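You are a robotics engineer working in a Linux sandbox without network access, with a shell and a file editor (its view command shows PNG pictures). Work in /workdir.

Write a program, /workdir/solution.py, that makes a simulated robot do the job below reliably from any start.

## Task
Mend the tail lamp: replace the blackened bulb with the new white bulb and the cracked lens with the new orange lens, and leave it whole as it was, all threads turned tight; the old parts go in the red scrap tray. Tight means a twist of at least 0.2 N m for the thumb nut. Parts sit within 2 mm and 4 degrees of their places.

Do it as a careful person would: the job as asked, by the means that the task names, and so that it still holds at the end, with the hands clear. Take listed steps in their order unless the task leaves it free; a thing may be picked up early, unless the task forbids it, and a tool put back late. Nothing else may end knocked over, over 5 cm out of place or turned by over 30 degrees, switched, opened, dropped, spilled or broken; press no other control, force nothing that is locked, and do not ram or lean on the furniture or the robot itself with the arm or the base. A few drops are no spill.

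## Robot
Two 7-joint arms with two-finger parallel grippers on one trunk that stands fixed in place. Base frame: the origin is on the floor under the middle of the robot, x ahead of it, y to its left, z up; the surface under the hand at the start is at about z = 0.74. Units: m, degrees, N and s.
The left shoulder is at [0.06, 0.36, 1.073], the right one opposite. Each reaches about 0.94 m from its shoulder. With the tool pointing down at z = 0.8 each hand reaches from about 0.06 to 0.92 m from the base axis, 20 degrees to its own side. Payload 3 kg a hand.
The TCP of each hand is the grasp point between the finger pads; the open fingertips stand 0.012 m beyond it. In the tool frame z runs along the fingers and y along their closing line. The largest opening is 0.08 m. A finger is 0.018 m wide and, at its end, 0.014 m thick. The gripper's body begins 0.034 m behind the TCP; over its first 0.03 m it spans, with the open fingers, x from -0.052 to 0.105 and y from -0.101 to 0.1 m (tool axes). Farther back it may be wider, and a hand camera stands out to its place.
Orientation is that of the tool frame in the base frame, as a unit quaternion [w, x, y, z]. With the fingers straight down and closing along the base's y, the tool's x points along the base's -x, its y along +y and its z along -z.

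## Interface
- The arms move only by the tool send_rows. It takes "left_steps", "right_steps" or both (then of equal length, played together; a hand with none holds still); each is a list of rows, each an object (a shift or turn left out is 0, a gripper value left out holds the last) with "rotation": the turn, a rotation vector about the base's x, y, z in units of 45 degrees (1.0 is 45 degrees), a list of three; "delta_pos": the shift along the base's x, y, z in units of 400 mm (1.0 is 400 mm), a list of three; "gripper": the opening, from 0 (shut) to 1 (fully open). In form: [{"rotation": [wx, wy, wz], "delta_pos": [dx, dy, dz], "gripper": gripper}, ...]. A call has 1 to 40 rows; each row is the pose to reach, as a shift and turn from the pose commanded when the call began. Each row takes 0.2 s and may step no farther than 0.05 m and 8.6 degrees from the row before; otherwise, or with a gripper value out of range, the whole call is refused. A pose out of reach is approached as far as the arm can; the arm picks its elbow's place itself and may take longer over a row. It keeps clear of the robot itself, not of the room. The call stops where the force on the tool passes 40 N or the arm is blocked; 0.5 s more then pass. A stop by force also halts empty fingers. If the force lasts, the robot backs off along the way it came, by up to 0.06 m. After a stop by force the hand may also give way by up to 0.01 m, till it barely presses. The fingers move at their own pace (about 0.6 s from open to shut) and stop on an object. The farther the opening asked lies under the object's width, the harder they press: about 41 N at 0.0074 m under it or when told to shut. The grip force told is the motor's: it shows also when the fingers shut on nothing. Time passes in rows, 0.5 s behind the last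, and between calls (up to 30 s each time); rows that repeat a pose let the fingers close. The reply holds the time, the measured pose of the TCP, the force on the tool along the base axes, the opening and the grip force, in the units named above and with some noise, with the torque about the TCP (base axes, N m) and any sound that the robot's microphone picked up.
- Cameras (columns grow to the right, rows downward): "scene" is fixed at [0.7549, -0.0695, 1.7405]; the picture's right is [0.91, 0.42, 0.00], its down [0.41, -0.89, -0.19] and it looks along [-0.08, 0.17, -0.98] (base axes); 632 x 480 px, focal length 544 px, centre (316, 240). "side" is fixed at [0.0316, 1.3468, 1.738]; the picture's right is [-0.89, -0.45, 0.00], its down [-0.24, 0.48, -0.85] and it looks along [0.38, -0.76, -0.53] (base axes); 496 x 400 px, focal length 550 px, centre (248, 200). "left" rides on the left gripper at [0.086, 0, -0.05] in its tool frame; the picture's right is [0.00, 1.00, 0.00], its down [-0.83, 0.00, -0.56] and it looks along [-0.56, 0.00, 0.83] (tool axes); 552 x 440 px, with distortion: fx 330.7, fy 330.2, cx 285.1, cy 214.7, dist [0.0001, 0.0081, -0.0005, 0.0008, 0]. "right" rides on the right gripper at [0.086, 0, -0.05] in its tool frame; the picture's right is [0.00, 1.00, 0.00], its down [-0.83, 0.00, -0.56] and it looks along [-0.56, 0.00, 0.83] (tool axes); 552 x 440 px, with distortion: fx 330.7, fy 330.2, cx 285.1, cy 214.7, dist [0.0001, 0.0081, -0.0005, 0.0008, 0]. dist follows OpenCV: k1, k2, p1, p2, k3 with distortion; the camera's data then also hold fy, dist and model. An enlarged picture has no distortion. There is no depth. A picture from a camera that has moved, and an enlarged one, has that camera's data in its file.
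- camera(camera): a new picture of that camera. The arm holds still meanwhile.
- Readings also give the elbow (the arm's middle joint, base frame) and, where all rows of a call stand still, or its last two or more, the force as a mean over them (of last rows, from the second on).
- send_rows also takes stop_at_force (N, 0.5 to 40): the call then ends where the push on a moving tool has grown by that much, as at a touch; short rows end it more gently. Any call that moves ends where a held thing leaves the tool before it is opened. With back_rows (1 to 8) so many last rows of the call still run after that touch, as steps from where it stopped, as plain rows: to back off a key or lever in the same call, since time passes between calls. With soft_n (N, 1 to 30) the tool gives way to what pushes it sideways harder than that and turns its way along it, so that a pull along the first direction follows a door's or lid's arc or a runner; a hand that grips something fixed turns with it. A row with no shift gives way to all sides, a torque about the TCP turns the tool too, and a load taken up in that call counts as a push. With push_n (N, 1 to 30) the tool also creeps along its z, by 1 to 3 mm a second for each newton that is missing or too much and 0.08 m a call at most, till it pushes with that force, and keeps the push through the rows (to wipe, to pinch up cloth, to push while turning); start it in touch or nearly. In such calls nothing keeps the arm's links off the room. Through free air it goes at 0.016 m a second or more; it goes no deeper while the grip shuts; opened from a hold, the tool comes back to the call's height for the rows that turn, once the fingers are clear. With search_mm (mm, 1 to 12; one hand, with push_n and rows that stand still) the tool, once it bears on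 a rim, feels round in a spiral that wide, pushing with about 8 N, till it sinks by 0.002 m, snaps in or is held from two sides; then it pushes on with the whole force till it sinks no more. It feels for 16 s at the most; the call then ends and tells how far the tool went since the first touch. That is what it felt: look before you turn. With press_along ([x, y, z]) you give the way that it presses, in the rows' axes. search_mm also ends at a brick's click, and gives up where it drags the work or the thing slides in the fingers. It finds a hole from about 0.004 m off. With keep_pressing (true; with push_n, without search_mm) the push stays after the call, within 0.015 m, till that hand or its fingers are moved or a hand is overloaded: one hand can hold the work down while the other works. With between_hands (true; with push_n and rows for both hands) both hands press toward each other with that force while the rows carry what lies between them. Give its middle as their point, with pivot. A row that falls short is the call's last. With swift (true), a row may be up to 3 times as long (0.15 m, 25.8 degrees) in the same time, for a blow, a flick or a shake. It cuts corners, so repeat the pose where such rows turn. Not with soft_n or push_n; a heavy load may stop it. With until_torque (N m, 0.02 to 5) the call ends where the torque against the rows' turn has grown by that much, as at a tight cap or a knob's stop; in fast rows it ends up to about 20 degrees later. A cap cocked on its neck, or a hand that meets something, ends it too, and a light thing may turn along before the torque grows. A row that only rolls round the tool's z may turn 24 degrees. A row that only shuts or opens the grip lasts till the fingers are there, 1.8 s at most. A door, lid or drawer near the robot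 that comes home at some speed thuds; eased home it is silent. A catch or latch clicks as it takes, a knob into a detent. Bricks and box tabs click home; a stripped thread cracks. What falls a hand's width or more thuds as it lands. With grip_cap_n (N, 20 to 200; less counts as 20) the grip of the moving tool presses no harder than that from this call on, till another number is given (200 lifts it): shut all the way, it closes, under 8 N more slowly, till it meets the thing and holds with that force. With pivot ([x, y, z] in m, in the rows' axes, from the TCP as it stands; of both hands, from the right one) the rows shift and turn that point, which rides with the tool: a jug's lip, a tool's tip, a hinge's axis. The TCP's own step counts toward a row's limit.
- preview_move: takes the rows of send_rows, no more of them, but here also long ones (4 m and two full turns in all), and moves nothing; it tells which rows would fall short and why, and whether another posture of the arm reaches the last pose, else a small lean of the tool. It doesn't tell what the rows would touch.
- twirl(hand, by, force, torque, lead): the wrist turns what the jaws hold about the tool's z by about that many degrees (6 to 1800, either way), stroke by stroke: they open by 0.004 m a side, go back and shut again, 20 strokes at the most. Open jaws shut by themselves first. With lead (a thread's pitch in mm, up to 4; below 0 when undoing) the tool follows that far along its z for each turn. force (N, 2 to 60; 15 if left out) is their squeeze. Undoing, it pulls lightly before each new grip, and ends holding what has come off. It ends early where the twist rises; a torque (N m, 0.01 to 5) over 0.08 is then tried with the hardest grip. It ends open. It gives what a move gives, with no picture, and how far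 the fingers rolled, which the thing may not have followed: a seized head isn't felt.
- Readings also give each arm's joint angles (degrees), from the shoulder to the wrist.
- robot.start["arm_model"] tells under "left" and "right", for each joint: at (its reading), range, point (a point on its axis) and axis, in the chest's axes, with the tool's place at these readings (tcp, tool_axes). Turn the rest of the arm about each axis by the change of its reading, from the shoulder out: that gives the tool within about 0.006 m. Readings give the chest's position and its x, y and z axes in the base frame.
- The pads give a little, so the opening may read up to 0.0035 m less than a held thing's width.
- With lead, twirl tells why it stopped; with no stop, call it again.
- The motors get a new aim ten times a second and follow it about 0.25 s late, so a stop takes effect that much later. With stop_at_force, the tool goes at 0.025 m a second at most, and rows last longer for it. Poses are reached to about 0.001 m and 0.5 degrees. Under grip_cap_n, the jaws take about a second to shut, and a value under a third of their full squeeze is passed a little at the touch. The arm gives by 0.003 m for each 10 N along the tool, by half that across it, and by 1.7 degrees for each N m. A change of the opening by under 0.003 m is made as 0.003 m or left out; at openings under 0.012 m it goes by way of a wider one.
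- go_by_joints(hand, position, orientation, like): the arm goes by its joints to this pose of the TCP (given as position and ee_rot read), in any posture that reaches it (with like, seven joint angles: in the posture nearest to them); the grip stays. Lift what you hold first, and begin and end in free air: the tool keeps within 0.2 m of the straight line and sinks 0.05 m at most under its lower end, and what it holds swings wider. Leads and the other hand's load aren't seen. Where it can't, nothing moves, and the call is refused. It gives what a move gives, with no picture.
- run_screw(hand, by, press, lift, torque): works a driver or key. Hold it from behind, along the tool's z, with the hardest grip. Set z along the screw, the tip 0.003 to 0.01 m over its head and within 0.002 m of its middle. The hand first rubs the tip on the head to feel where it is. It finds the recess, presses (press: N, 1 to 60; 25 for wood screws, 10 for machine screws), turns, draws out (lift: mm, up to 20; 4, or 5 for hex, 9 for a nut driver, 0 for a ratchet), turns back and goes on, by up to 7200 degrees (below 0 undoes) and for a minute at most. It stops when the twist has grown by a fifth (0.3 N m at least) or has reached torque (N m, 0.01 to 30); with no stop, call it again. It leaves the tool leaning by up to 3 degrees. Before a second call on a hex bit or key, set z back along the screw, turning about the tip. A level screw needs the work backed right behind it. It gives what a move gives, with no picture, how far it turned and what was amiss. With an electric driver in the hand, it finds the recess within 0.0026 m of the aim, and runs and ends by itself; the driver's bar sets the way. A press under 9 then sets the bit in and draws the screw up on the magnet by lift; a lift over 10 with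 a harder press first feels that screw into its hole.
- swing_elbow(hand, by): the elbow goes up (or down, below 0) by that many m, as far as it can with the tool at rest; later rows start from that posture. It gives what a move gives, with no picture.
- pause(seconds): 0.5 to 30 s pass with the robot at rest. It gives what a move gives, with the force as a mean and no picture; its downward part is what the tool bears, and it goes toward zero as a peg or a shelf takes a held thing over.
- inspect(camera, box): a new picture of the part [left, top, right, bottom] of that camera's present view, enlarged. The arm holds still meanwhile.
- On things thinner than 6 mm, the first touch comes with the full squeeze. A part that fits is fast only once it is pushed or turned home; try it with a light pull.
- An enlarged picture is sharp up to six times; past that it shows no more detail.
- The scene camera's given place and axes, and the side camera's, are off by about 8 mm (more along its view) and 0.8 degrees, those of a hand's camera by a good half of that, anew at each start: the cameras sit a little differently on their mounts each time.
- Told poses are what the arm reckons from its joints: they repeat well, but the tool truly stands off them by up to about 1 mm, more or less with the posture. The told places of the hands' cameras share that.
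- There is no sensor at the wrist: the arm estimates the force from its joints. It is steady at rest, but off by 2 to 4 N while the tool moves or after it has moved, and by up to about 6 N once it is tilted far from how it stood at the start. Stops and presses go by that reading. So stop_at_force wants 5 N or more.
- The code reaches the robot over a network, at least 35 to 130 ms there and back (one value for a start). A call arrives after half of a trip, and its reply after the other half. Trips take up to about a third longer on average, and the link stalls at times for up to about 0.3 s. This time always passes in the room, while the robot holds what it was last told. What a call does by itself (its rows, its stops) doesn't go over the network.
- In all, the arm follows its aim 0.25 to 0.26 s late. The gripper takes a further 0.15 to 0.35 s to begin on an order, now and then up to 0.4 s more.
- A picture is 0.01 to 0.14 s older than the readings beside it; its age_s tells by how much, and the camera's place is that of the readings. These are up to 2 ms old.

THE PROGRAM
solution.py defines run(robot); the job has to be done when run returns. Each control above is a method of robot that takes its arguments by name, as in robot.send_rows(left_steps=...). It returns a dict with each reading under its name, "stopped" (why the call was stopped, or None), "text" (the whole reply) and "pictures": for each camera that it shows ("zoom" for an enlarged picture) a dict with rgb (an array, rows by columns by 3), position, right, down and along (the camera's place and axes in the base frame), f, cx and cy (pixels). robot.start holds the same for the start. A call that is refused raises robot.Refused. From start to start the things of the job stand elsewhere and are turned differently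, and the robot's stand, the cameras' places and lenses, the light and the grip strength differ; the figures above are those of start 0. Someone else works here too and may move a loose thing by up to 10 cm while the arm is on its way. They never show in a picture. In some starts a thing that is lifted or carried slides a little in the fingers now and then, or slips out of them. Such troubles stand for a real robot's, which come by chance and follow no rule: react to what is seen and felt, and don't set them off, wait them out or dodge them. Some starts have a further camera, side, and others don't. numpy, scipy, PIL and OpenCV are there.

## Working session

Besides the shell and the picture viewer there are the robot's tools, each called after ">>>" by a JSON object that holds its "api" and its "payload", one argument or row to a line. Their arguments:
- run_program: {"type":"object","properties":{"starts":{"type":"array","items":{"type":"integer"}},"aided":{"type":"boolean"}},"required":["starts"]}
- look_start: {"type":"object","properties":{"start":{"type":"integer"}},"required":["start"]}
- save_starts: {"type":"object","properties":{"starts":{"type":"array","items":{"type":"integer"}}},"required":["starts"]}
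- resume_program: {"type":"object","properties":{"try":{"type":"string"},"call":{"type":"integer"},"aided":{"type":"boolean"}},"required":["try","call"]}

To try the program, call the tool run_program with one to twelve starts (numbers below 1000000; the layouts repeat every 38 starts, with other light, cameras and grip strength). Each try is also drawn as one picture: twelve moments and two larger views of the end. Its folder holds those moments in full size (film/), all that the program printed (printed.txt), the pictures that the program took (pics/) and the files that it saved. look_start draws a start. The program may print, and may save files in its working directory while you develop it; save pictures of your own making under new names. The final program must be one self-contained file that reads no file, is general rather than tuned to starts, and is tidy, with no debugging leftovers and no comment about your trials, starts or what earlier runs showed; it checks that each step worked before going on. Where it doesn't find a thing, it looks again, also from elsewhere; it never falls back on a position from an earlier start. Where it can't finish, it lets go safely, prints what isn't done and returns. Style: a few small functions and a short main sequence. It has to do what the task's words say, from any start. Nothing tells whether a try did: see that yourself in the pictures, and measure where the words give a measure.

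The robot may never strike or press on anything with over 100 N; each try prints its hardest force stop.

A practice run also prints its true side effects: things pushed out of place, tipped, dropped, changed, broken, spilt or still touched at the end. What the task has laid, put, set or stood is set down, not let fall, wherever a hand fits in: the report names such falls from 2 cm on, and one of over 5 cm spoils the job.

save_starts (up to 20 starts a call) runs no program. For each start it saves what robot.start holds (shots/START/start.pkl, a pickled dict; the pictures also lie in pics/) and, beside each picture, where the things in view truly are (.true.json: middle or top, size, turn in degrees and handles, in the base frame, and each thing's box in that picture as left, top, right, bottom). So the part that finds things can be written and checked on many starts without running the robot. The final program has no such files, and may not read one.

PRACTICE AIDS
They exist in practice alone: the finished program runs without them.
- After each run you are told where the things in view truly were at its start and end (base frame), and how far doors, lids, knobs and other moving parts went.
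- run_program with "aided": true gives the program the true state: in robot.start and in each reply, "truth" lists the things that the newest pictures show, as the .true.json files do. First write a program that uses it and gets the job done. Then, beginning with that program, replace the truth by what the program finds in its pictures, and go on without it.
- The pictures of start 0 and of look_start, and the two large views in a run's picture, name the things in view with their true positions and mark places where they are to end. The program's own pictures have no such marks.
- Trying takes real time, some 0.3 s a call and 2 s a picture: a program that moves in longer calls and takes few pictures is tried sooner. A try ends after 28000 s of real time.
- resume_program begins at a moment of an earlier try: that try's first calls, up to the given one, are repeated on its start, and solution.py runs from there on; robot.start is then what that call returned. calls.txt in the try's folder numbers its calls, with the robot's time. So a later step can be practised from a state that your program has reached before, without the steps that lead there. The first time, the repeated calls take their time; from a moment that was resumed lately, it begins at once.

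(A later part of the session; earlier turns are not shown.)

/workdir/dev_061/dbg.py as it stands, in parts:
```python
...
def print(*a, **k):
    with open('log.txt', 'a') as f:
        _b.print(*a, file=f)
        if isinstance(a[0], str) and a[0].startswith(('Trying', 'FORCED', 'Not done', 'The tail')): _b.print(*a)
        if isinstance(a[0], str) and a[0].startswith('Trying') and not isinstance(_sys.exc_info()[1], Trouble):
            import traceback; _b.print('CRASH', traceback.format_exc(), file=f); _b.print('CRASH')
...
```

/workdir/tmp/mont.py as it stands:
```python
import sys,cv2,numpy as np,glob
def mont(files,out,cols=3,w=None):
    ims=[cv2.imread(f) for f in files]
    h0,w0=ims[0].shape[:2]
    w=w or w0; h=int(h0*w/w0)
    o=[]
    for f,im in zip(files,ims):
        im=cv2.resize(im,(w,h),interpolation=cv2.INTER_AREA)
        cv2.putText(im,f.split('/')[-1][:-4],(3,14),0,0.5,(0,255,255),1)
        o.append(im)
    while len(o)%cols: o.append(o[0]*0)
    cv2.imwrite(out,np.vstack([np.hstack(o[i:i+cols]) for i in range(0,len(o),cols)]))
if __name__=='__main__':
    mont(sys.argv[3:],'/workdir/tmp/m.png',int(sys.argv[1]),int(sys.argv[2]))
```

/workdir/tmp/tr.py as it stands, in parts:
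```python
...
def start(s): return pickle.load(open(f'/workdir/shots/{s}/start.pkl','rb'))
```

View /workdir/tmp/m.png

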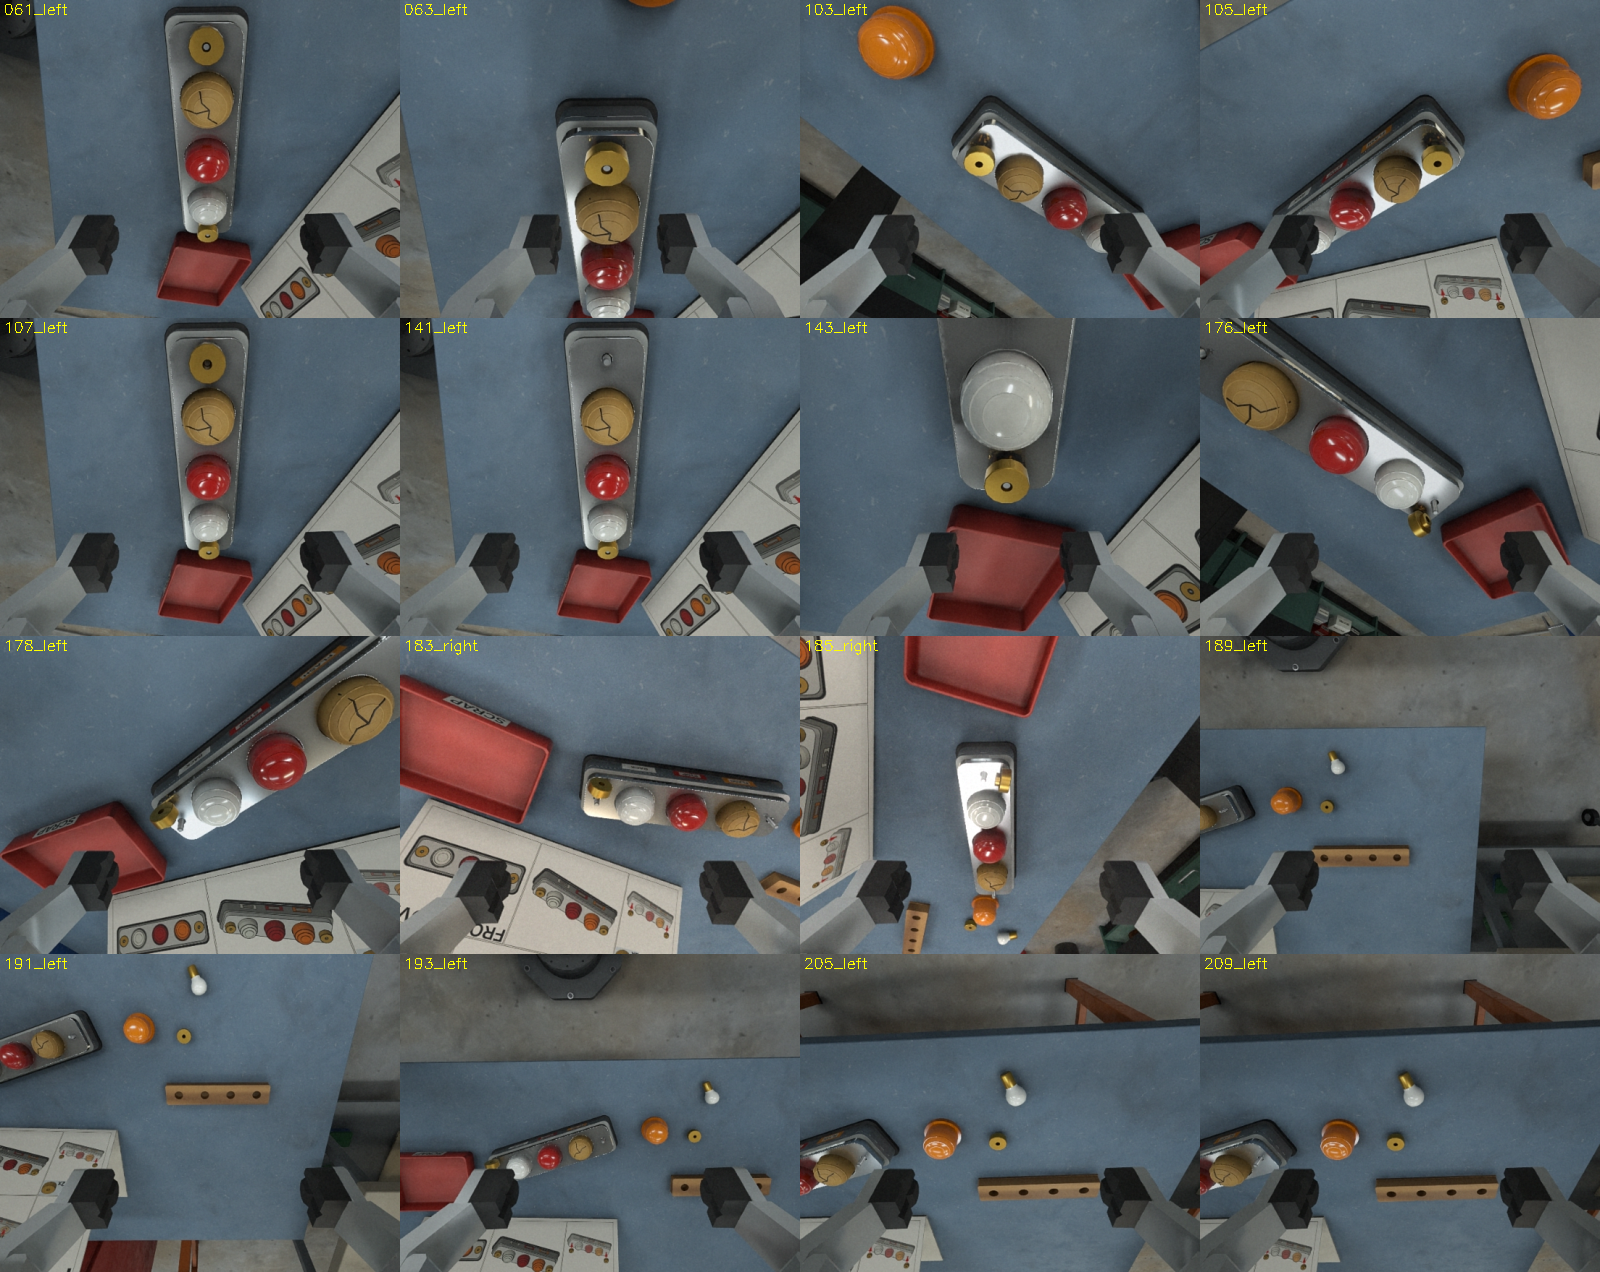

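```bash
cd /workdir/runs/061_start3010/pics && python3 ../../../tmp/mont.py 4 400 207_left.png 212_left.png 214_left.png 256_left.png 310_left.png 335_left.png 355_left.png 357_left.png 369_left.png 371_left.png 373_left.png 375_left.png 377_left.png 379_left.png 387_left.png 408_left.png; sed -n 312,346p ../calls.txt | tr '\n' ';'
```

```text
312 677.1 s send_rows;313 678.7 s send_rows;314 678.7 s camera;315 680.8 s send_rows;316 680.9 s camera;317 682.0 s send_rows;318 682.7 s send_rows;319 683.5 s send_rows;320 686.0 s send_rows;321 686.8 s send_rows;322 688.6 s send_rows;323 689.4 s send_rows;324 690.5 s send_rows;325 691.5 s send_rows;326 694.3 s send_rows;327 694.3 s camera;328 698.5 s send_rows;329 698.6 s camera;330 700.0 s send_rows;331 700.1 s camera;332 703.0 s send_rows;333 703.0 s camera;334 705.1 s send_rows;335 705.2 s camera;336 706.7 s send_rows;337 706.8 s camera;338 707.8 s send_rows;339 708.6 s send_rows;340 711.1 s send_rows;341 711.9 s send_rows;342 713.7 s send_rows;343 714.4 s send_rows;344 716.2 s send_rows;345 716.3 s camera;346 717.5 s send_rows;
```

View /workdir/tmp/m.png

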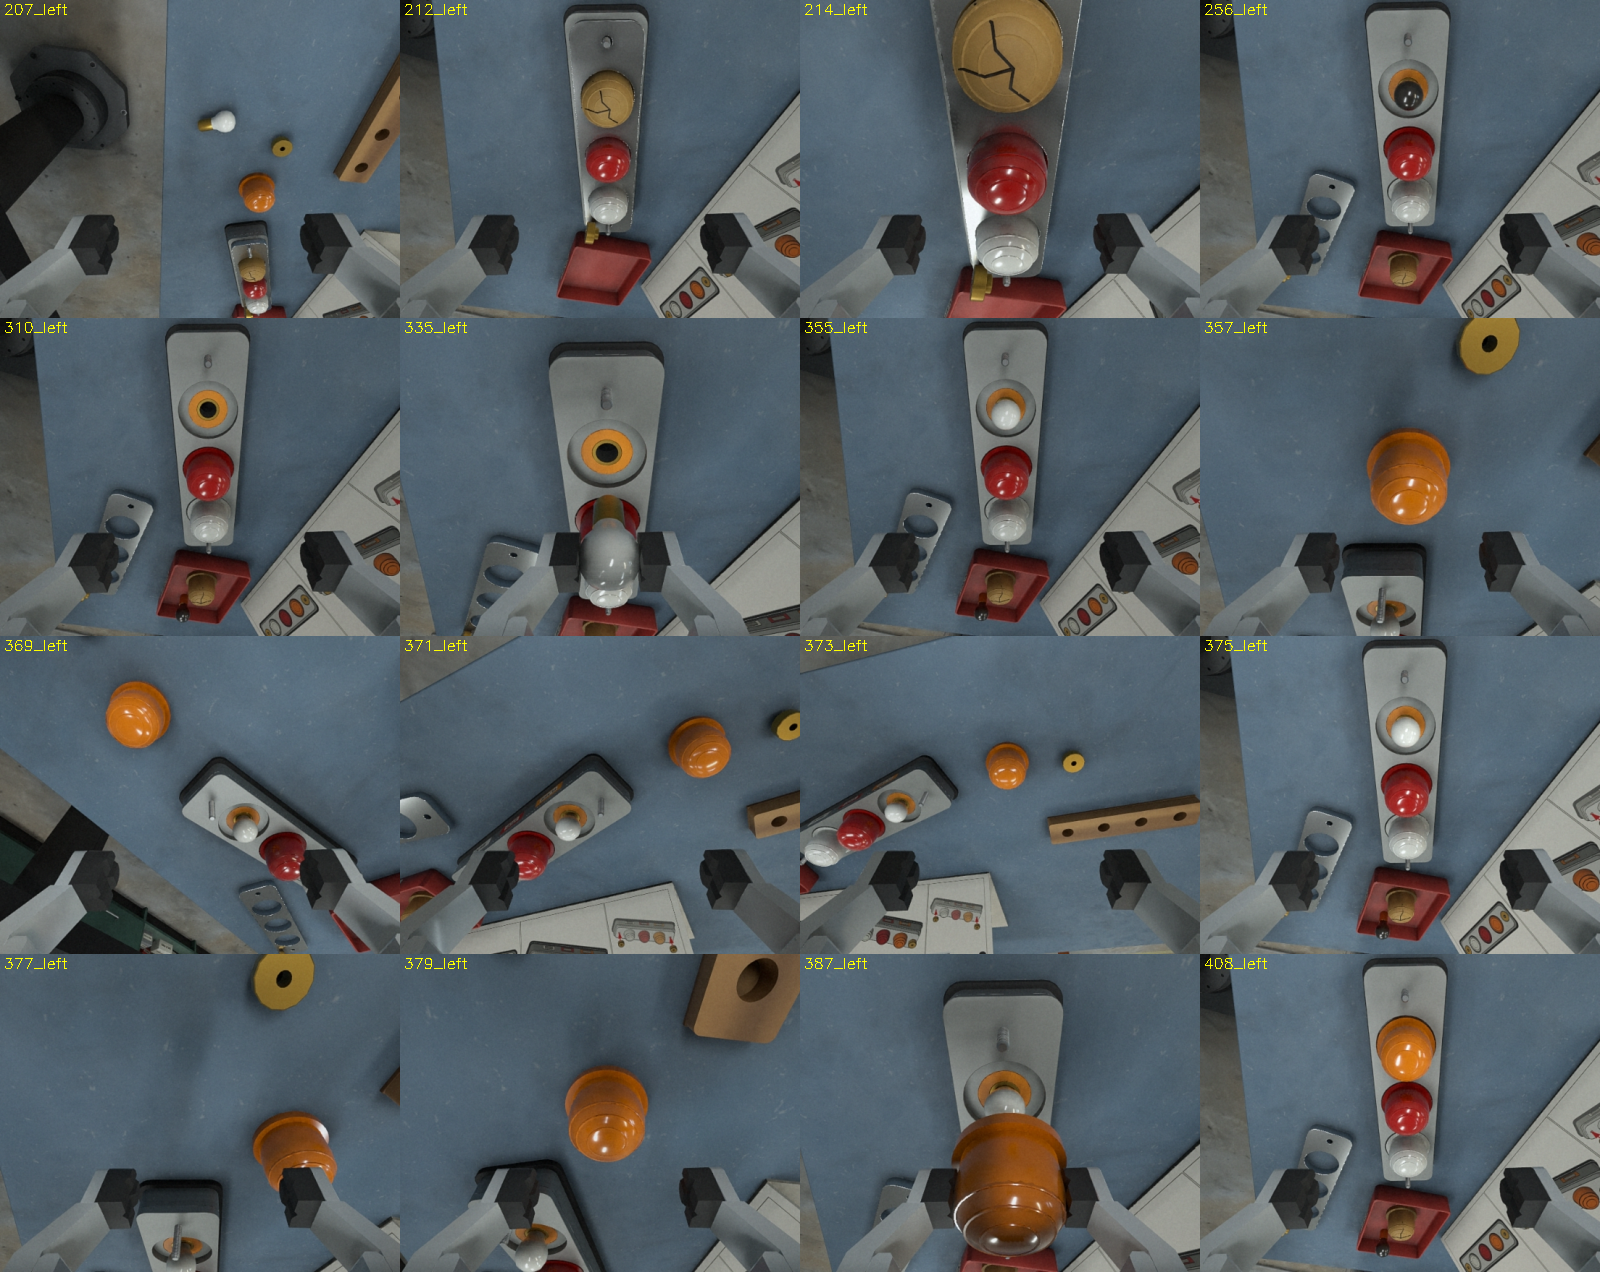

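```bash
cd /workdir && cat > solution.py <<'EOF'
def show(r):
    print({k: v for k, v in r.items() if k.startswith('left') or k in ('stopped', 'time', 'heard')})
    if 'truth' in r: print([(t.get('name'), t.get('centre'), t.get('tilt')) for t in r['truth']])
def run(robot):
    show(robot.start)
    print(robot.start.get('text'))
    r = robot.send_rows(left_steps=[{"delta_pos": [0, 0, 0], "rotation": [0, 0, 0], "gripper": 0.0}], grip_cap_n=28)
    print(r['text']); show(r)
    show(robot.camera(camera='left'))
EOF
```

```text
(no output)
```

>>> {"api": "resume_program", "payload": {
  "try": "061_start3010",
  "call": 321,
  "aided": true
}}

```text
start 3010: the program ran to its end; ended at 689 s after 2 calls; force stops 1, the hardest at 79 N; side effects: lamp lens orange is still touched; picture: runs/062_start3010/film.png
truly, at the start (base frame, m): tail lamp body middle [0.655, 0.04, 0.766], turned -16.0 degrees; orange lens middle [0.618, 0.246, 0.76], turned 64.0 degrees; red lens middle [0.655, 0.04, 0.782], turned -16.0 degrees; white lens middle [0.715, 0.023, 0.782], turned -16.0 degrees; chrome bezel middle [0.655, 0.04, 0.773], turned -16.0 degrees; white bulb middle [0.544, 0.348, 0.751], turned 145.0 degrees; thumb nut middle [0.554, 0.07, 0.786], turned -16.0 degrees; thumb nut middle [0.757, 0.01, 0.786], turned -16.0 degrees; cracked lens middle [0.596, 0.057, 0.782], turned -16.0 degrees; red scrap tray inside top [0.72, -0.205, 0.744], turned -90.0 degrees; drilled block middle [0.74, 0.385, 0.749], turned -90.0 degrees; red scrap tray middle [0.72, -0.205, 0.755], turned -90.0 degrees
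truly, at the end (base frame, m): tail lamp body middle [0.659, 0.044, 0.766], turned -73.0 degrees; orange lens middle [0.619, 0.247, 0.761], turned 65.0 degrees; red lens middle [0.659, 0.043, 0.782], turned -73.0 degrees; white lens middle [0.678, -0.016, 0.782], turned -73.0 degrees; chrome bezel middle [0.57, -0.156, 0.745], turned -98.0 degrees; white bulb middle [0.64, 0.103, 0.768], turned -29.0 degrees; thumb nut middle [0.63, 0.324, 0.747], turned 130.0 degrees; thumb nut middle [0.535, -0.257, 0.762], turned 70.0 degrees; blackened bulb middle [0.703, -0.251, 0.766], turned -90.0 degrees; cracked lens middle [0.718, -0.189, 0.764], turned -180.0 degrees; red scrap tray inside top [0.72, -0.205, 0.744], turned -90.0 degrees; drilled block middle [0.74, 0.385, 0.749], turned -90.0 degrees; tail lamp leaflet middle [0.914, -0.042, 0.873], turned -92.0 degrees
dth: 0.0435
left_grip_force: 25.5
left_joint angles: [9.5, 34.4, 1.7, 120.9, -2.3, 24.9, -59.9]
left_elbow: [0.3029, 0.3169, 1.287]
right_position: [0.4, -0.4203, 1.0404]
right_ee_rot: [0.001, 0.0, 1.0, 0.001]
right_force: [0.5, 1.2, -0.9]
right_mean force: [-1.29, 1.17, -1.4]
right_ft_torque: [0.0, -0.04, 0.04]
right_gripper_width: 0.08
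right_grip_force: 0.0
right_joint angles: [-4.1, -35.0, -5.8, 156.6, -3.8, 58.2, -6.9]
right_elbow: [-0.0539, -0.36, 1.379]
left joints allow a turn about the tool's z of: [180.0, -220.0]
chest position: [-0.0001, -0.0, 1.0731]
chest axes: [[1.0, 0.0, 0.0], [0.0, 1.0, 0.0], [0.0, 0.0, 1.0]]
stops so far: 1, the hardest at 79 N
stopped in row 1 (left hand): the force on the tool passed its limit at 79 N (the readings are from after the stop); the commanded pose is now the measured one
{'stopped': 'stopped in row 1 (left hand): the force on the tool passed its limit at 79 N (the readings are from after the stop); the commanded pose is now the measured one', 'time': 688.6, 'left_position': [0.6186, 0.2481, 0.7656], 'left_ee_rot': [-0.001, 0.593, 0.805, 0.0], 'left_force': [-0.3, 0.0, 1.2], 'left_mean force': [0.01, -0.41, 1.62], 'left_ft_torque': [-0.03, -0.02, -0.1], 'left_gripper_width': 0.0435, 'left_grip_force': 25.5, 'left_joint angles': [9.5, 34.4, 1.7, 120.9, -2.3, 24.9, -59.9], 'left_elbow': [0.3029, 0.3169, 1.287], "left joints allow a turn about the tool's z of": [180.0, -220.0]}
[('tail lamp body', [0.659, 0.044, 0.766], 0), ('orange lens', [0.619, 0.247, 0.761], 1), ('red lens', [0.659, 0.043, 0.782], 0), ('white lens', [0.678, -0.016, 0.782], 0), ('chrome bezel', [0.57, -0.156, 0.745], 0), ('white bulb', [0.64, 0.103, 0.768], 0), ('thumb nut', [0.63, 0.324, 0.747], 0), ('thumb nut', [0.535, -0.257, 0.762], 90), ('cracked lens', [0.718, -0.189, 0.764], 0), ('red scrap tray inside', None, None), ('drilled block', [0.74, 0.385, 0.749], 0), ('tail lamp leaflet', [0.914, -0.042, 0.873], 0)]
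{'stopped': None}
[('tail lamp body', [0.659, 0.044, 0.766], 0), ('orange lens', [0.619, 0.247, 0.761], 1), ('red lens', [0.659, 0.043, 0.782], 0), ('white lens', [0.678, -0.016, 0.782], 0), ('chrome bezel', [0.57, -0.156, 0.745], 0), ('white bulb', [0.64, 0.103, 0.768], 0), ('thumb nut', [0.63, 0.324, 0.747], 0), ('thumb nut', [0.535, -0.257, 0.762], 90), ('cracked lens', [0.718, -0.189, 0.764], 0), ('red scrap tray inside', None, None), ('drilled block', [0.74, 0.385, 0.749], 0), ('tail lamp leaflet', [0.914, -0.042, 0.873], 0)]
```

```bash
cd /workdir && cat runs/062_start3010/printed.txt | cut -c1-900 | head -48; ls runs/062_start3010/pics
```

```text
{'stopped': None, 'time': 686.8, 'left_position': [0.6187, 0.2482, 0.7652], 'left_ee_rot': [-0.001, 0.593, 0.805, 0.0], 'left_force': [0.2, -0.5, 0.9], 'left_ft_torque': [-0.11, 0.13, 0.16], 'left_gripper_width': 0.0615, 'left_grip_force': 0.0, 'left_joint angles': [9.5, 34.5, 1.7, 120.8, -2.3, 24.9, -59.9], 'left_elbow': [0.3029, 0.3169, 1.287], "left joints allow a turn about the tool's z of": [180.0, -220.0]}
[('tail lamp body', [0.659, 0.044, 0.766], 0), ('orange lens', [0.618, 0.246, 0.76], 0), ('red lens', [0.659, 0.043, 0.782], 0), ('white lens', [0.678, -0.016, 0.782], 0), ('chrome bezel', [0.57, -0.156, 0.745], 0), ('white bulb', [0.64, 0.103, 0.768], 0), ('thumb nut', [0.63, 0.324, 0.747], 0), ('thumb nut', [0.535, -0.257, 0.762], 90), ('cracked lens', [0.718, -0.189, 0.764], 0), ('red scrap tray inside', None, None), ('drilled block', [0.74, 0.385, 0.749], 0), ('tail lamp leaflet', [0.914, -0.042, 0.873], 0)]
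time: 686.8
left_position: [0.6187, 0.2482, 0.7652]
left_ee_rot: [-0.001, 0.593, 0.805, 0.0]
left_force: [0.2, -0.5, 0.9]
left_ft_torque: [-0.11, 0.13, 0.16]
left_gripper_width: 0.0615
left_grip_force: 0.0
left_joint angles: [9.5, 34.5, 1.7, 120.8, -2.3, 24.9, -59.9]
left_elbow: [0.3029, 0.3169, 1.287]
right_position: [0.4, -0.4203, 1.0404]
right_ee_rot: [0.001, 0.0, 1.0, 0.001]
right_force: [-1.1, 1.0, -1.1]
right_ft_torque: [0.02, -0.15, -0.04]
right_gripper_width: 0.08
right_grip_force: 0.1
right_joint angles: [-4.1, -35.0, -5.8, 156.6, -3.8, 58.2, -6.9]
right_elbow: [-0.0539, -0.36, 1.379]
left joints allow a turn about the tool's z of: [180.0, -220.0]
chest position: [-0.0001, -0.0, 1.0731]
chest axes: [[1.0, 0.0, 0.0], [0.0, 1.0, 0.0], [0.0, 0.0, 1.0]]
time: 688.6
left_position: [0.6186, 0.2481, 0.7656]
left_ee_rot: [-0.001, 0.593, 0.805, 0.0]
left_force: [-0.3, 0.0, 1.2]
left_mean force: [0.01, -0.41, 1.62]
left_ft_torque: [-0.03, -0.02, -0.1]
left_gripper_width: 0.0435
left_grip_force: 25.5
left_joint angles: [9.5, 34.4, 1.7, 120.9, -2.3, 24.9, -59.9]
left_elbow: [0.3029, 0.3169, 1.287]
right_position: [0.4, -0.4203, 1.0404]
right_ee_rot: [0.001, 0.0, 1.0, 0.001]
right_force: [0.5, 1.2, -0.9]
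right_mean force: [-1.29, 1.17, -1.4]
right_ft_torque: [0.0, -0.04, 0.04]
right_gripper_width: 0.08
right_grip_force: 0.0
right_joint angles: [-4.1, -35.0, -5.8, 156.6, -3.8, 58.2, -6.9]
right_elbow: [-0.0539, -0.36, 1.379]
left joints allow a turn about the tool's z of: [180.0, -220.0]
chest position: [-0.0001, -0.0, 1.0731]
chest axes: [[1.0, 0.0, 0.0], [0.0, 1.0, 0.0], [0.0, 0.0, 1.0]]
stops so far: 1, the hardest at 79 N
stopped in row 1 (left hand): the force on the tool passed its limit at 79 N (the readings are from after the stop); the commanded pose is now the measured one
{'stopped': 'stopped in row 1 (left hand): the force on the tool passed its limit at 79 N (the readings are from after the stop); the commanded pose is now the measured one', 'time': 688.6, 'left_position': [0.6186, 0.2481, 0.7656], 'left_ee_rot': [-0.001, 0.593, 0.805, 0.0], 'left_force': [-0.3, 0.0, 1.2], 'left_mean force': [0.01, -0.41, 1.62], 'left_ft_torque': [-0.03, -0.02, -0.1], 'left_gripper_width': 0.0435, 'left_grip_force': 25.5, 'left_joint angles': [9.5, 34.4, 1.7, 120.9, -2.3, 24.9, -59.9], 'left_elbow': [0.3029, 0.3169, 1.287], "left joints allow a turn about the tool's z of": [180.0, -220.0]}
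[('tail lamp body', [0.659, 0.044, 0.766], 0), ('orange lens', [0.619, 0.247, 0.761], 1), ('red lens', [0.659, 0.043, 0.782], 0), ('white lens', [0.678, -0.016, 0.782], 0), ('chrome bezel', [0.57, -0.156, 0.745], 0), ('white bulb', [0.64, 0.103, 0.768], 0), ('thumb nut', [0.63, 0.324, 0.747], 0), ('thumb nut', [0.535, -0.257, 0.762], 90), ('cracked lens', [0.718, -0.189, 0.764], 0), ('red scrap tray inside', None, None), ('drilled block', [0.74, 0.385, 0.749], 0), ('tail lamp leaflet', [0.914, -0.042, 0.873], 0)]
366_left.json
366_left.png
```

```bash
cd /workdir && cat > solution.py <<'EOF'
import numpy as np
def row(d=(0,0,0), g=None):
    r = {"delta_pos": (np.array(d)/0.4).tolist(), "rotation": [0,0,0]}
    if g is not None: r["gripper"] = g/0.08
    return r
def run(robot):
    rng = np.random.default_rng(1)
    Y = np.array([0.956, 0.29, 0]); X = np.array([0.29, -0.956, 0])
    robot.send_rows(left_steps=[row(g=0.05)])
    r = robot.send_rows(left_steps=[row(g=0.0)], grip_cap_n=28)
    print('two-stage', r['stopped'], r['left_gripper_width'], r['left_grip_force'])
    home = np.array(r['left_position']) - X * -0.0019 * 0
    for name, pre, cap in (('plain', None, 28), ('two', 0.05, 28), ('plain200', None, 200)):
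        out = []
        for k in range(40):
            r = robot.send_rows(left_steps=[row(g=0.0618)])
            goal = home + Y * 0.0008 * (-1) ** k + X * rng.uniform(-0.001, 0.002) + [0, 0, rng.uniform(-0.001, 0.001)]
            r = robot.send_rows(left_steps=[row(goal - r['left_position'])])
            if pre: robot.send_rows(left_steps=[row(g=pre)])
            r = robot.send_rows(left_steps=[row(g=0.0)], grip_cap_n=cap)
            if r['stopped']: out.append((k, r['stopped'][60:90]))
        print(name, out, r['left_gripper_width'], r['left_grip_force'])
EOF
```

```text
(no output)
```

>>> {"api": "resume_program", "payload": {
  "try": "061_start3010",
  "call": 321
}}

```text
start 3010: the program ran to its end; ended at 1173 s after 402 calls; force stops 3, the hardest at 40 N; side effects: lamp lens orange is still touched; picture: runs/063_start3010/film.png
truly, at the start (base frame, m): tail lamp body middle [0.655, 0.04, 0.766], turned -16.0 degrees; orange lens middle [0.618, 0.246, 0.76], turned 64.0 degrees; red lens middle [0.655, 0.04, 0.782], turned -16.0 degrees; white lens middle [0.715, 0.023, 0.782], turned -16.0 degrees; chrome bezel middle [0.655, 0.04, 0.773], turned -16.0 degrees; white bulb middle [0.544, 0.348, 0.751], turned 145.0 degrees; thumb nut middle [0.554, 0.07, 0.786], turned -16.0 degrees; thumb nut middle [0.757, 0.01, 0.786], turned -16.0 degrees; cracked lens middle [0.596, 0.057, 0.782], turned -16.0 degrees; red scrap tray inside top [0.72, -0.205, 0.744], turned -90.0 degrees; drilled block middle [0.74, 0.385, 0.749], turned -90.0 degrees; red scrap tray middle [0.72, -0.205, 0.755], turned -90.0 degrees
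truly, at the end (base frame, m): tail lamp body middle [0.659, 0.044, 0.766], turned -73.0 degrees; orange lens middle [0.618, 0.247, 0.76], turned 73.0 degrees; red lens middle [0.659, 0.043, 0.782], turned -73.0 degrees; white lens middle [0.678, -0.016, 0.782], turned -73.0 degrees; chrome bezel middle [0.57, -0.156, 0.745], turned -98.0 degrees; white bulb middle [0.64, 0.103, 0.768], turned -29.0 degrees; thumb nut middle [0.63, 0.324, 0.747], turned 130.0 degrees; thumb nut middle [0.535, -0.257, 0.762], turned 70.0 degrees; blackened bulb middle [0.703, -0.251, 0.766], turned -90.0 degrees; cracked lens middle [0.718, -0.189, 0.764], turned -180.0 degrees; red scrap tray inside top [0.72, -0.205, 0.744], turned -90.0 degrees; drilled block middle [0.74, 0.385, 0.749], turned -90.0 degrees; tail lamp leaflet middle [0.914, -0.042, 0.873], turned -92.0 degrees
two-stage None 0.044 26.1
plain [] 0.043 26.1
two [(29, 'ts limit at 40 N (the readings')] 0.043 26.1
plain200 [(11, 'ts limit at 40 N (the readings'), (17, 'ts limit at 40 N (the readings')] 0.0432 52.7
```

```bash
cd /workdir && cat > solution.py <<'EOF'
import numpy as np, re
def row(d=(0,0,0), g=None):
    r = {"delta_pos": (np.array(d)/0.4).tolist(), "rotation": [0,0,0]}
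    if g is not None: r["gripper"] = g/0.08
    return r
def run(robot):
    rng = np.random.default_rng(1)
    Y = np.array([0.956, 0.29, 0]); X = np.array([0.29, -0.956, 0])
    robot.send_rows(left_steps=[row(g=0.05)])
    r = robot.send_rows(left_steps=[row(g=0.0)], grip_cap_n=28)
    home = np.array(r['left_position']); home[2] = 0.765
    for dz, cap, g in ((0, 28, 0), (-0.004, 28, 0), (0.003, 28, 0), (0, 20, 0), (0, 200, 0.0415), (0, 200, 0)):
        out = []
        for k in range(40):
            r = robot.send_rows(left_steps=[row(g=0.056)])
            goal = home + Y * 0.0008 * (-1) ** k + X * rng.uniform(-0.001, 0.002) + [0, 0, dz + rng.uniform(-0.001, 0.001)]
            r = robot.send_rows(left_steps=[row(goal - r['left_position'])])
            r = robot.send_rows(left_steps=[row([0, 0, 0.00002 * i], g=g) for i in range(1, 9)], grip_cap_n=cap, stop_at_force=5)
            if r['stopped']:
                out.append(re.findall(r'([\d.]+) N', r['stopped'])[:1])
                if len(out) == 1: print(r['stopped'])
        print(dz, cap, g, len(out), out, r['left_gripper_width'], r['left_grip_force'])
EOF
```

```text
(no output)
```

>>> {"api": "resume_program", "payload": {
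  "try": "061_start3010",
  "call": 321
}}

```text
start 3010: the program ran to its end; ended at 1841 s after 722 calls; force stops 0; side effects: lamp lens orange is still touched; picture: runs/064_start3010/film.png
truly, at the start (base frame, m): tail lamp body middle [0.655, 0.04, 0.766], turned -16.0 degrees; orange lens middle [0.618, 0.246, 0.76], turned 64.0 degrees; red lens middle [0.655, 0.04, 0.782], turned -16.0 degrees; white lens middle [0.715, 0.023, 0.782], turned -16.0 degrees; chrome bezel middle [0.655, 0.04, 0.773], turned -16.0 degrees; white bulb middle [0.544, 0.348, 0.751], turned 145.0 degrees; thumb nut middle [0.554, 0.07, 0.786], turned -16.0 degrees; thumb nut middle [0.757, 0.01, 0.786], turned -16.0 degrees; cracked lens middle [0.596, 0.057, 0.782], turned -16.0 degrees; red scrap tray inside top [0.72, -0.205, 0.744], turned -90.0 degrees; drilled block middle [0.74, 0.385, 0.749], turned -90.0 degrees; red scrap tray middle [0.72, -0.205, 0.755], turned -90.0 degrees
truly, at the end (base frame, m): tail lamp body middle [0.659, 0.044, 0.766], turned -73.0 degrees; orange lens middle [0.621, 0.24, 0.76], turned 73.0 degrees; red lens middle [0.659, 0.043, 0.782], turned -73.0 degrees; white lens middle [0.678, -0.016, 0.782], turned -73.0 degrees; chrome bezel middle [0.57, -0.156, 0.745], turned -98.0 degrees; white bulb middle [0.64, 0.103, 0.768], turned -29.0 degrees; thumb nut middle [0.63, 0.324, 0.747], turned 130.0 degrees; thumb nut middle [0.535, -0.257, 0.762], turned 70.0 degrees; blackened bulb middle [0.703, -0.251, 0.766], turned -90.0 degrees; cracked lens middle [0.718, -0.189, 0.764], turned -180.0 degrees; red scrap tray inside top [0.72, -0.205, 0.744], turned -90.0 degrees; drilled block middle [0.74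, 0.385, 0.749], turned -90.0 degrees; tail lamp leaflet middle [0.914, -0.042, 0.873], turned -92.0 degrees
0 28 0 0 [] 0.0428 26.8
-0.004 28 0 0 [] 0.0432 26.0
0.003 28 0 0 [] 0.0428 26.5
0 20 0 0 [] 0.0432 21.4
0 200 0.0415 0 [] 0.0432 20.3
0 200 0 0 [] 0.0432 52.0
```

```bash
cd /workdir && cat > solution.py <<'EOF'
import numpy as np, re
def row(d=(0,0,0), g=None):
    r = {"delta_pos": (np.array(d)/0.4).tolist(), "rotation": [0,0,0]}
    if g is not None: r["gripper"] = g/0.08
    return r
def run(robot):
    rng = np.random.default_rng(2)
    Y = np.array([0.956, 0.29, 0]); X = np.array([0.29, -0.956, 0])
    res = {m: [] for m in 'ABC'}
    r = robot.start
    for k in range(450):
        if k % 15 == 0:
            t = [t for t in robot.camera(camera='left')['truth'] if t['name'] == 'orange lens'][0]
            home = np.array([*t['centre'][:2], 0.765]) + [0.0003, 0.0005, 0]
        m = 'ABC'[k % 3]
        goal = home + Y * 0.0008 * (-1) ** k + X * rng.uniform(-0.002, 0.002) + [0, 0, rng.uniform(-0.001, 0.001)]
        r = robot.send_rows(left_steps=[row(g=0.0618)] * 5 + [row(goal - r['left_position'])])
        if m == 'A': r = robot.send_rows(left_steps=[row(g=0)], grip_cap_n=200)
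        if m == 'B': r = robot.send_rows(left_steps=[row(g=0)] * 8, grip_cap_n=200)
        if m == 'C': r = robot.send_rows(left_steps=[row([0, 0, 0.00002 * i], g=0) for i in range(1, 9)], grip_cap_n=200, stop_at_force=5)
        if r['stopped']: res[m].append((k, re.findall(r'([\d.]+) N', r['stopped'])[:1]))
    print(res, r['left_gripper_width'])
EOF
```

```text
(no output)
```

>>> {"api": "resume_program", "payload": {
  "try": "061_start3010",
  "call": 321,
  "aided": true
}}

```text
start 3010: the program ran to its end; ended at 2686 s after 930 calls; force stops 4, the hardest at 40 N; side effects: lamp lens orange is still touched; picture: runs/065_start3010/film.png
truly, at the start (base frame, m): tail lamp body middle [0.655, 0.04, 0.766], turned -16.0 degrees; orange lens middle [0.618, 0.246, 0.76], turned 64.0 degrees; red lens middle [0.655, 0.04, 0.782], turned -16.0 degrees; white lens middle [0.715, 0.023, 0.782], turned -16.0 degrees; chrome bezel middle [0.655, 0.04, 0.773], turned -16.0 degrees; white bulb middle [0.544, 0.348, 0.751], turned 145.0 degrees; thumb nut middle [0.554, 0.07, 0.786], turned -16.0 degrees; thumb nut middle [0.757, 0.01, 0.786], turned -16.0 degrees; cracked lens middle [0.596, 0.057, 0.782], turned -16.0 degrees; red scrap tray inside top [0.72, -0.205, 0.744], turned -90.0 degrees; drilled block middle [0.74, 0.385, 0.749], turned -90.0 degrees; red scrap tray middle [0.72, -0.205, 0.755], turned -90.0 degrees
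truly, at the end (base frame, m): tail lamp body middle [0.659, 0.044, 0.766], turned -73.0 degrees; orange lens middle [0.629, 0.244, 0.76], turned 73.0 degrees; red lens middle [0.659, 0.043, 0.782], turned -73.0 degrees; white lens middle [0.678, -0.016, 0.782], turned -73.0 degrees; chrome bezel middle [0.57, -0.156, 0.745], turned -98.0 degrees; white bulb middle [0.64, 0.103, 0.768], turned -29.0 degrees; thumb nut middle [0.63, 0.324, 0.747], turned 130.0 degrees; thumb nut middle [0.535, -0.257, 0.762], turned 70.0 degrees; blackened bulb middle [0.703, -0.251, 0.766], turned -90.0 degrees; cracked lens middle [0.718, -0.189, 0.764], turned -180.0 degrees; red scrap tray inside top [0.72, -0.205, 0.744], turned -90.0 degrees; drilled block middle [0.74, 0.385, 0.749], turned -90.0 degrees; tail lamp leaflet middle [0.914, -0.042, 0.873], turned -92.0 degrees
{'A': [(315, ['40']), (444, ['40'])], 'B': [], 'C': [(71, ['40']), (98, []), (182, ['40']), (431, [])]} 0.0432
```

```bash
cd /workdir && python3 - <<'EOF'
import glob,re,collections
rows=collections.Counter(); ex=collections.defaultdict(list)
for f in sorted(glob.glob('runs/0*/log.txt')):
    seen=set()
    for m in re.finditer(r'SEARCHED (search_\w+) ([a-z ]+) ([\d.]+) (None|\[[^\]]*\]) true \[([^\]]*)\] (\S+) (\S+) #(\d+)', open(f).read()):
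        c=[float(x) for x in m[5].replace(',',' ').split()]
        key=(m[2],tuple(round(x,2) for x in c))
        if key in seen: continue
        seen.add(key)
        t=float(m[7]) if m[7]!='None' else -1
        k=(m[2],'high' if c[2]>0.772 else 'low',int(round(t/45)*45))
        rows[k]+=1; ex[k].append((f.split('/')[1][:3]+'_'+f.split('start')[1][:-8],m[3],c[2],t))
for k in sorted(rows): print(k,rows[k], ex[k][-6:] if k[1]=='high' and k[0]!='bezel' else '')
EOF
cat dev/dbg.py | head -120
```

```text
('bezel', 'high', 0) 14 
('bezel', 'high', 45) 6 
('bezel', 'high', 180) 2 
('bezel', 'low', 0) 101 
('bezel', 'low', 45) 13 
('bezel', 'low', 135) 3 
('bezel', 'low', 180) 29 
('blackened bulb', 'high', 45) 1 [('058_2299', '0.0', 0.773, 59.0)]
('blackened bulb', 'high', 90) 1 [('058_2290', '0.0', 0.776, 68.0)]
('blackened bulb', 'low', 0) 5 
('blackened bulb', 'low', 90) 11 
('cracked lens', 'high', 0) 12 [('059_2291', '0.0', 0.782, 0.0), ('059_2306', '0.74', 0.782, 0.0), ('059_2312', '0.1', 0.782, 0.0), ('059_2315', '0.0', 0.782, 0.0), ('060_2300', '0.26', 0.816, 10.0), ('060_2306', '0.72', 0.782, 0.0)]
('cracked lens', 'low', 0) 5 
('cracked lens', 'low', 90) 4 
('cracked lens', 'low', 135) 1 
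('cracked lens', 'low', 180) 11 
('new bulb', 'high', 45) 1 [('058_2284', '0.68', 0.773, 58.0)]
('new bulb', 'low', 90) 10 
('new lens', 'high', 0) 3 [('058_2284', '0.59', 0.782, 0.0), ('059_2291', '0.83', 0.788, 0.0), ('059_2294', '0.57', 0.782, 0.0)]
('new lens', 'low', 0) 15 
('new lens', 'low', 90) 5 
('new lens', 'low', 135) 1 
('new lens', 'low', 180) 2 
('thumb nut', 'high', 0) 12 [('058_2296', '0.0', 0.786, 0.0), ('059_2282', '0.88', 0.792, 0.0), ('059_2288', '0.0', 0.786, 0.0), ('059_2291', '0.0', 0.786, 0.0), ('060_2297', '0.93', 0.792, 0.0), ('060_2306', '0.94', 0.787, 0.0)]
('thumb nut', 'low', 0) 26 
('thumb nut', 'low', 90) 4 
('thumb nut', 'low', 180) 8 


# ================================================================ development logging
import sys as _sys, time as _time, pickle as _pickle
np.set_printoptions(precision=4, suppress=True, linewidth=220)
_S = {'truth': {}, 'pic': 0, 'bench': None, 'n': 0}
def _t(): return '%6.1f' % _S['bench'].left.readings['time']
def _truth(reply):
    for t in reply.get('truth') or []:
        if 'centre' in t:
            k = t['name']
            if 'nut' in k:
                _S['truth'].setdefault('nuts', []); _S['truth']['nuts'] = [x for x in reply['truth'] if 'nut' in x['name'] and 'centre' in x]
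            else: _S['truth'][k] = t
_send = Hand.send
def send(self, rows, **o):
    who = _sys._getframe(1); names = []
    while who and len(names) < 4: names.append(who.f_code.co_name); who = who.f_back
    names = [n for n in names if n not in ('follow', 'send', 'send2')][:3]
    try:
        r = _send(self, rows, **o); return r
    finally:
        r = self.readings
        st = (r.get('stopped') or '')
        if st or o or names[0] not in ('go', 'travel') or 'short' in r['text']:
            print(_t(), '#%d' % _S['n'], self.name[0], '<'.join(names), self.pos, np.round(self.stance, 1), 'F', r[self.name + '_force'], 'Tz', r[self.name + '_ft_torque'][2], 'w', self.opening, 'j3 %d' % r[self.name + '_joint angles'][2],
              st[:70], [l for l in r['text'].split('\n') if l.startswith(('heard', 'the left tool went')) or 'short' in l] or '')
Hand.send = send
_picture = Hand.picture
def picture(self):
    r = self.robot.camera(camera=self.name); _truth(r)
    _S.setdefault('log', []).append(dict(n=_S['n'], hand=self.name, pos=self.pos, quat=self.rot.as_quat(), w=self.opening, mount=self.mount.copy(), gain=self.gain, truth=r.get('truth'),
        lamp=_S['bench'].lamp, places=[(p.place, p.pose, p.shapes.index(p.shape)) for p in _S['bench'].parts], load=None if self.load is None else (_S['bench'].parts.index(self.load), self.hang, self.load_turn.as_quat())))
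    _pickle.dump(_S['log'], open('log.pkl', 'wb'))
    if self.load is not None:
        ts = [t for t in r.get('truth') or [] if t['name'] == _TN.get(self.load.name, self.load.name) and 'centre' in t]
        if ts:
            t = min(ts, key=lambda t: np.linalg.norm(t['centre'] - self.pos))
            print(_t(), '   held', self.load.name, 'true offset', np.round(1000 * self.rot.inv().apply(t['centre'] - self.pos), 1), 'hang', np.round(self.hang * 1000, 1), 'yaw', t['yaw'], round(self.stance[0]), 'tilt', t['tilt'])
    return r['pictures'][self.name]
Hand.picture = picture
_fit = fit
def fit(views, solids, pose, slack, *a, **k):
    out = _fit(views, solids, pose, slack, *a, **k)
    fr = _sys._getframe(1)
    if fr.f_code.co_name in ('best_fit', 'search_lamp', 'search_askew'): return out
    return _note(fr, pose, out, a)
_best = best_fit
def best_fit(views, shape, pose):
    out = _best(views, shape, pose); _note(_sys._getframe(1), pose, (out[0], None, out[1]), ()); return out
_TN = {'lamp': 'tail lamp body', 'new lens': 'orange lens', 'new bulb': 'white bulb', 'bezel': 'chrome bezel', 'scrap tray': 'red scrap tray'}
def _note(fr, pose, out, a):
    who = fr.f_code.co_name
    part = fr.f_locals.get('part'); name = part.name if part else 'lamp'
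    tn = {'lamp': 'tail lamp body', 'new lens': 'orange lens', 'new bulb': 'white bulb', 'bezel': 'chrome bezel', 'scrap tray': 'red scrap tray'}.get(name, name)
    t = _S['truth'].get(tn)
    if 'nut' in tn and _S['truth'].get('nuts'): t = min(_S['truth']['nuts'], key=lambda t: apart(t['centre'], out[0]))
    print(_t(), '#%d' % _S['n'], '   fit', who, name, out[0][:3], np.round(out[0][3:], 1), 'm %.2f' % out[2], 'moved', np.round((out[0] - pose)[:3] * 1000, 1),
          ('ERR', np.round((out[0][:2] - t['centre'][:2]) * 1000, 1).tolist(), t['centre'][2], t['yaw'], t['tilt']) if t else '', out[1] if a else '')
    return out
_init = Bench.__init__
class _Counted:
    def __init__(s, robot): s._r = robot; s.start = dict(robot.start); s.Refused = robot.Refused
    def __getattr__(s, k):
        f = getattr(s._r, k)
        def g(**o):
            _S['calls'] += 1; r = f(**o); _S['n'] = _S['calls']
            if k == 'go_by_joints': print(_t(), '#%d' % _S['n'], 'by joints', o['hand'], _S['bench'].left.readings[o['hand'] + '_joint angles'], '->', r[o['hand'] + '_joint angles'], r['stopped'])
            return r
        return g
_S['calls'] = 0
def init(self, robot):
    robot = _Counted(robot)
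    if 'resume' in _S:
        _S['calls'] = _S['resume_call']; robot.start = robot.pause(seconds=0.5)
    _init(self, robot); _S['bench'] = self
    if 'resume' in _S:
        s = _pickle.loads(_S['resume']); _S['skip'] = s['step']
        self.room.bare = np.unpackbits(s['room'])[:self.room.bare.size].reshape(self.room.SIZE).astype(bool); self.lamp, self.lamp_home = s['lamp'], s['home']; self.work_place = s['lamp'].copy() if s['step'] > 1 else None
        for p, (place, pose, lying) in zip(self.parts + [self.tray], s['parts']): p.place, p.pose, p.shape = place, pose, p.shapes[int(lying)]
        for h, (gain, mount) in zip(self.hands, s['hands']): h.gain, h.mount = gain, mount
Bench.__init__ = init
_attempt = attempt
def attempt(bench, task, step, *a):
    print('=====', _t(), '#%d' % _S['n'], step.__name__, [getattr(x, 'name', x) for x in a])
    n = _S['n'] = _S['calls']
    robots = [h.robot for h in bench.hands]
    state = dict(room=np.packbits(bench.room.bare), lamp=bench.lamp, home=bench.lamp_home, parts=[(p.place, p.pose, p.shapes.index(p.shape)) for p in bench.parts + [bench.tray]],
                 hands=[(h.gain, h.mount) for h in bench.hands], step=_S.get('step', 0))
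    _pickle.dump(state, open('state_%02d_%d.pkl' % (state['step'], n), 'wb'))
    _S['step'] = state['step'] + 1
    if _S['step'] > _S.get('last', 99) + 1 and step.__name__ != 'clear_hands': return False
    if _S['step'] <= _S.get('skip', 0): return True
    return _attempt(bench, task, step, *a)
import builtins as _b
def print(*a, **k):
    with open('log.txt', 'a') as f:
        _b.print(*a, file=f)
        if isinstance(a[0], str) and a[0].startswith(('Trying', 'FORCED', 'Not done', 'The tail')): _b.print(*a)
        if isinstance(a[0], str) and a[0].startswith('Trying') and not isinstance(_sys.exc_info()[1], Trouble):
            import traceback; _b.print('CRASH', traceback.format_exc(), file=f); _b.print('CRASH')
_plan = Bench.plan
def plan(self, hand, spots, stances, opening, heights):
    im = np.uint8(np.clip(heights * 2500, 0, 255))[::-1, ::-1]
    try:
        r = _plan(self, hand, spots, stances, opening, heights); print(_t(), '   plan', _sys._getframe(1).f_code.co_name, r[0], round(r[1], 1), r[2]); return r
    except Trouble:
        cv2.imwrite('heights%d.png' % _S['n'], im); raise
Bench.plan = plan
_wp = work_pose
def work_pose(bench):
    cv2.imwrite('heights.png', np.uint8(np.clip(bench.heights() * 2500, 0, 255))[::-1, ::-1])
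    g = _wp(bench); print('   work pose', bench.lamp, '->', g); return g
```

```bash
cd /workdir && ./mk.sh dev/dbg.py; cat tmp/lv.py; cat dev/x3.py
```

```text
1712 solution.py
import sys,pickle,glob,json,types
sys.path.insert(0,'/workdir/tmp')
from off import mod,sheet
from ds import pic
import numpy as np,cv2
from scipy.spatial.transform import Rotation as Rot
np.set_printoptions(precision=4,suppress=True,linewidth=200)
def M(): return mod('p1.py','p2.py','p3.py','p4.py','p5.py')
class R:
    start={'left_position':[0.5,0.3,0.95],'left_ee_rot':[0,0,1,0],'right_position':[0.4,-0.42,1.04],'right_ee_rot':[0,0,1,0],'left_gripper_width':0.04,'right_gripper_width':0.08}
def entries(run):
    d='/workdir/runs/'+run; log=pickle.load(open(d+'/log.pkl','rb'))
    g=sorted((x for x in glob.glob(d+'/pics/*.png') if '/000_' not in x),key=lambda f:int(f.split('/')[-1].split('_')[0]))
    g=g[-len(log):]
    assert len(g)==len(log),(len(g),len(log))
    for l,f in zip(log,g): l['file']=f
    return log
def bench(m,l,**k):
    b=m.Bench(R); h=b.left if l['hand']=='left' else b.right; n=h.name
    h.readings.update({n+'_position':l['pos'],n+'_ee_rot':np.roll(l['quat'],1),n+'_gripper_width':l['w']})
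    h.mount,h.gain=l['mount'],l['gain']; b.lamp=l['lamp']
    for p,(place,pose,lying) in zip(b.parts,l['places']): p.place,p.pose,p.shape=place,pose,p.shapes[int(lying)]
    if l['load']: h.load,h.hang,h.load_turn=b.parts[l['load'][0]],l['load'][1],Rot.from_quat(l['load'][2])
    P=pic(l['file']); v=m.View(h,P,**k); v.rgb=P['rgb']
    return b,h,v
def draw(m,v,solids,pose,im=None,col=(0,255,0),k=2):
    if im is None: im=cv2.resize(v.rgb,None,fx=k,fy=k,interpolation=cv2.INTER_CUBIC)
    pts,_=m.outline(v,solids,pose,v.hand.mount)
    for p in v.pixels(m.placed(pts,pose)): cv2.circle(im,tuple(np.int32(np.rint((p+0.5)*k-0.5))),1,col,-1)
    return im
def true(l,name):
    return [t for t in l['truth'] or [] if t['name']==name and 'centre' in t]

_DROP = {(0.53, 0.29, 1.02): 0.018, (0.46, 0.31, 0.99): 0.018, (0.56, 0.35, 1.01): 0.04, (0.55, 0.3, 1.01): 0.04, (0.4695, 0.399, 1.0519): -1, (0.4527, 0.3201, 1.043): -1}
_send2 = Hand.send
def send2(self, rows, **o):
    r = _send2(self, rows, **o); b = _S['bench']
    if 'drop' not in _S:
        _S['drop'] = next((v for k, v in _DROP.items() if np.linalg.norm(np.array(k) - self.robot.start['left_position']) < 0.01), None); _S['dropped'] = set()
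    if _S['drop'] and self.load is not None and (self.load, _S['step']) not in _S['dropped'] and _S['step'] > 2:
        p, seat = self.pos + self.rot.apply(self.hang), b.seat_of(self.load)
        low = (self.pos + self.rot.apply(np.vstack(self.load_solids(1.0))))[:, 2].min() - TABLE
        if (0.015 < low < 0.034 and apart(p, seat) > 0.05) if _S['drop'] < 0 else apart(p, seat) < 0.006 and p[2] - seat[2] > min(_S['drop'], 0.025 if _S['step'] > 8 or 'nut' in self.load.name else 1):
            _S['dropped'].add((self.load, _S['step'])); print('FORCED DROP', self.load.name, round(p[2] - seat[2], 3))
            _send2(self, [(np.zeros(3), np.zeros(3), self.opening + 0.005)] * 3); self.shift(0.03 * UP)
            lost, self.load = self.load, None; lost.lose(self.pos); raise Trouble('dropped on purpose')
    return r
Hand.send = send2
_sl = Bench.search_lamp
def search_lamp(self, part):
    r = _sl(self, part); tn = _TN.get(part.name, part.name); t = _S['truth'].get(tn) or min(_S['truth']['nuts'], key=lambda t: apart(t['centre'], part.pose))
    print('SEARCHED', part.name, r, 'seat', self.seat_of(part)[:3], 'true', t['centre'], t['yaw'], t['tilt']); return r
Bench.search_lamp = search_lamp
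```

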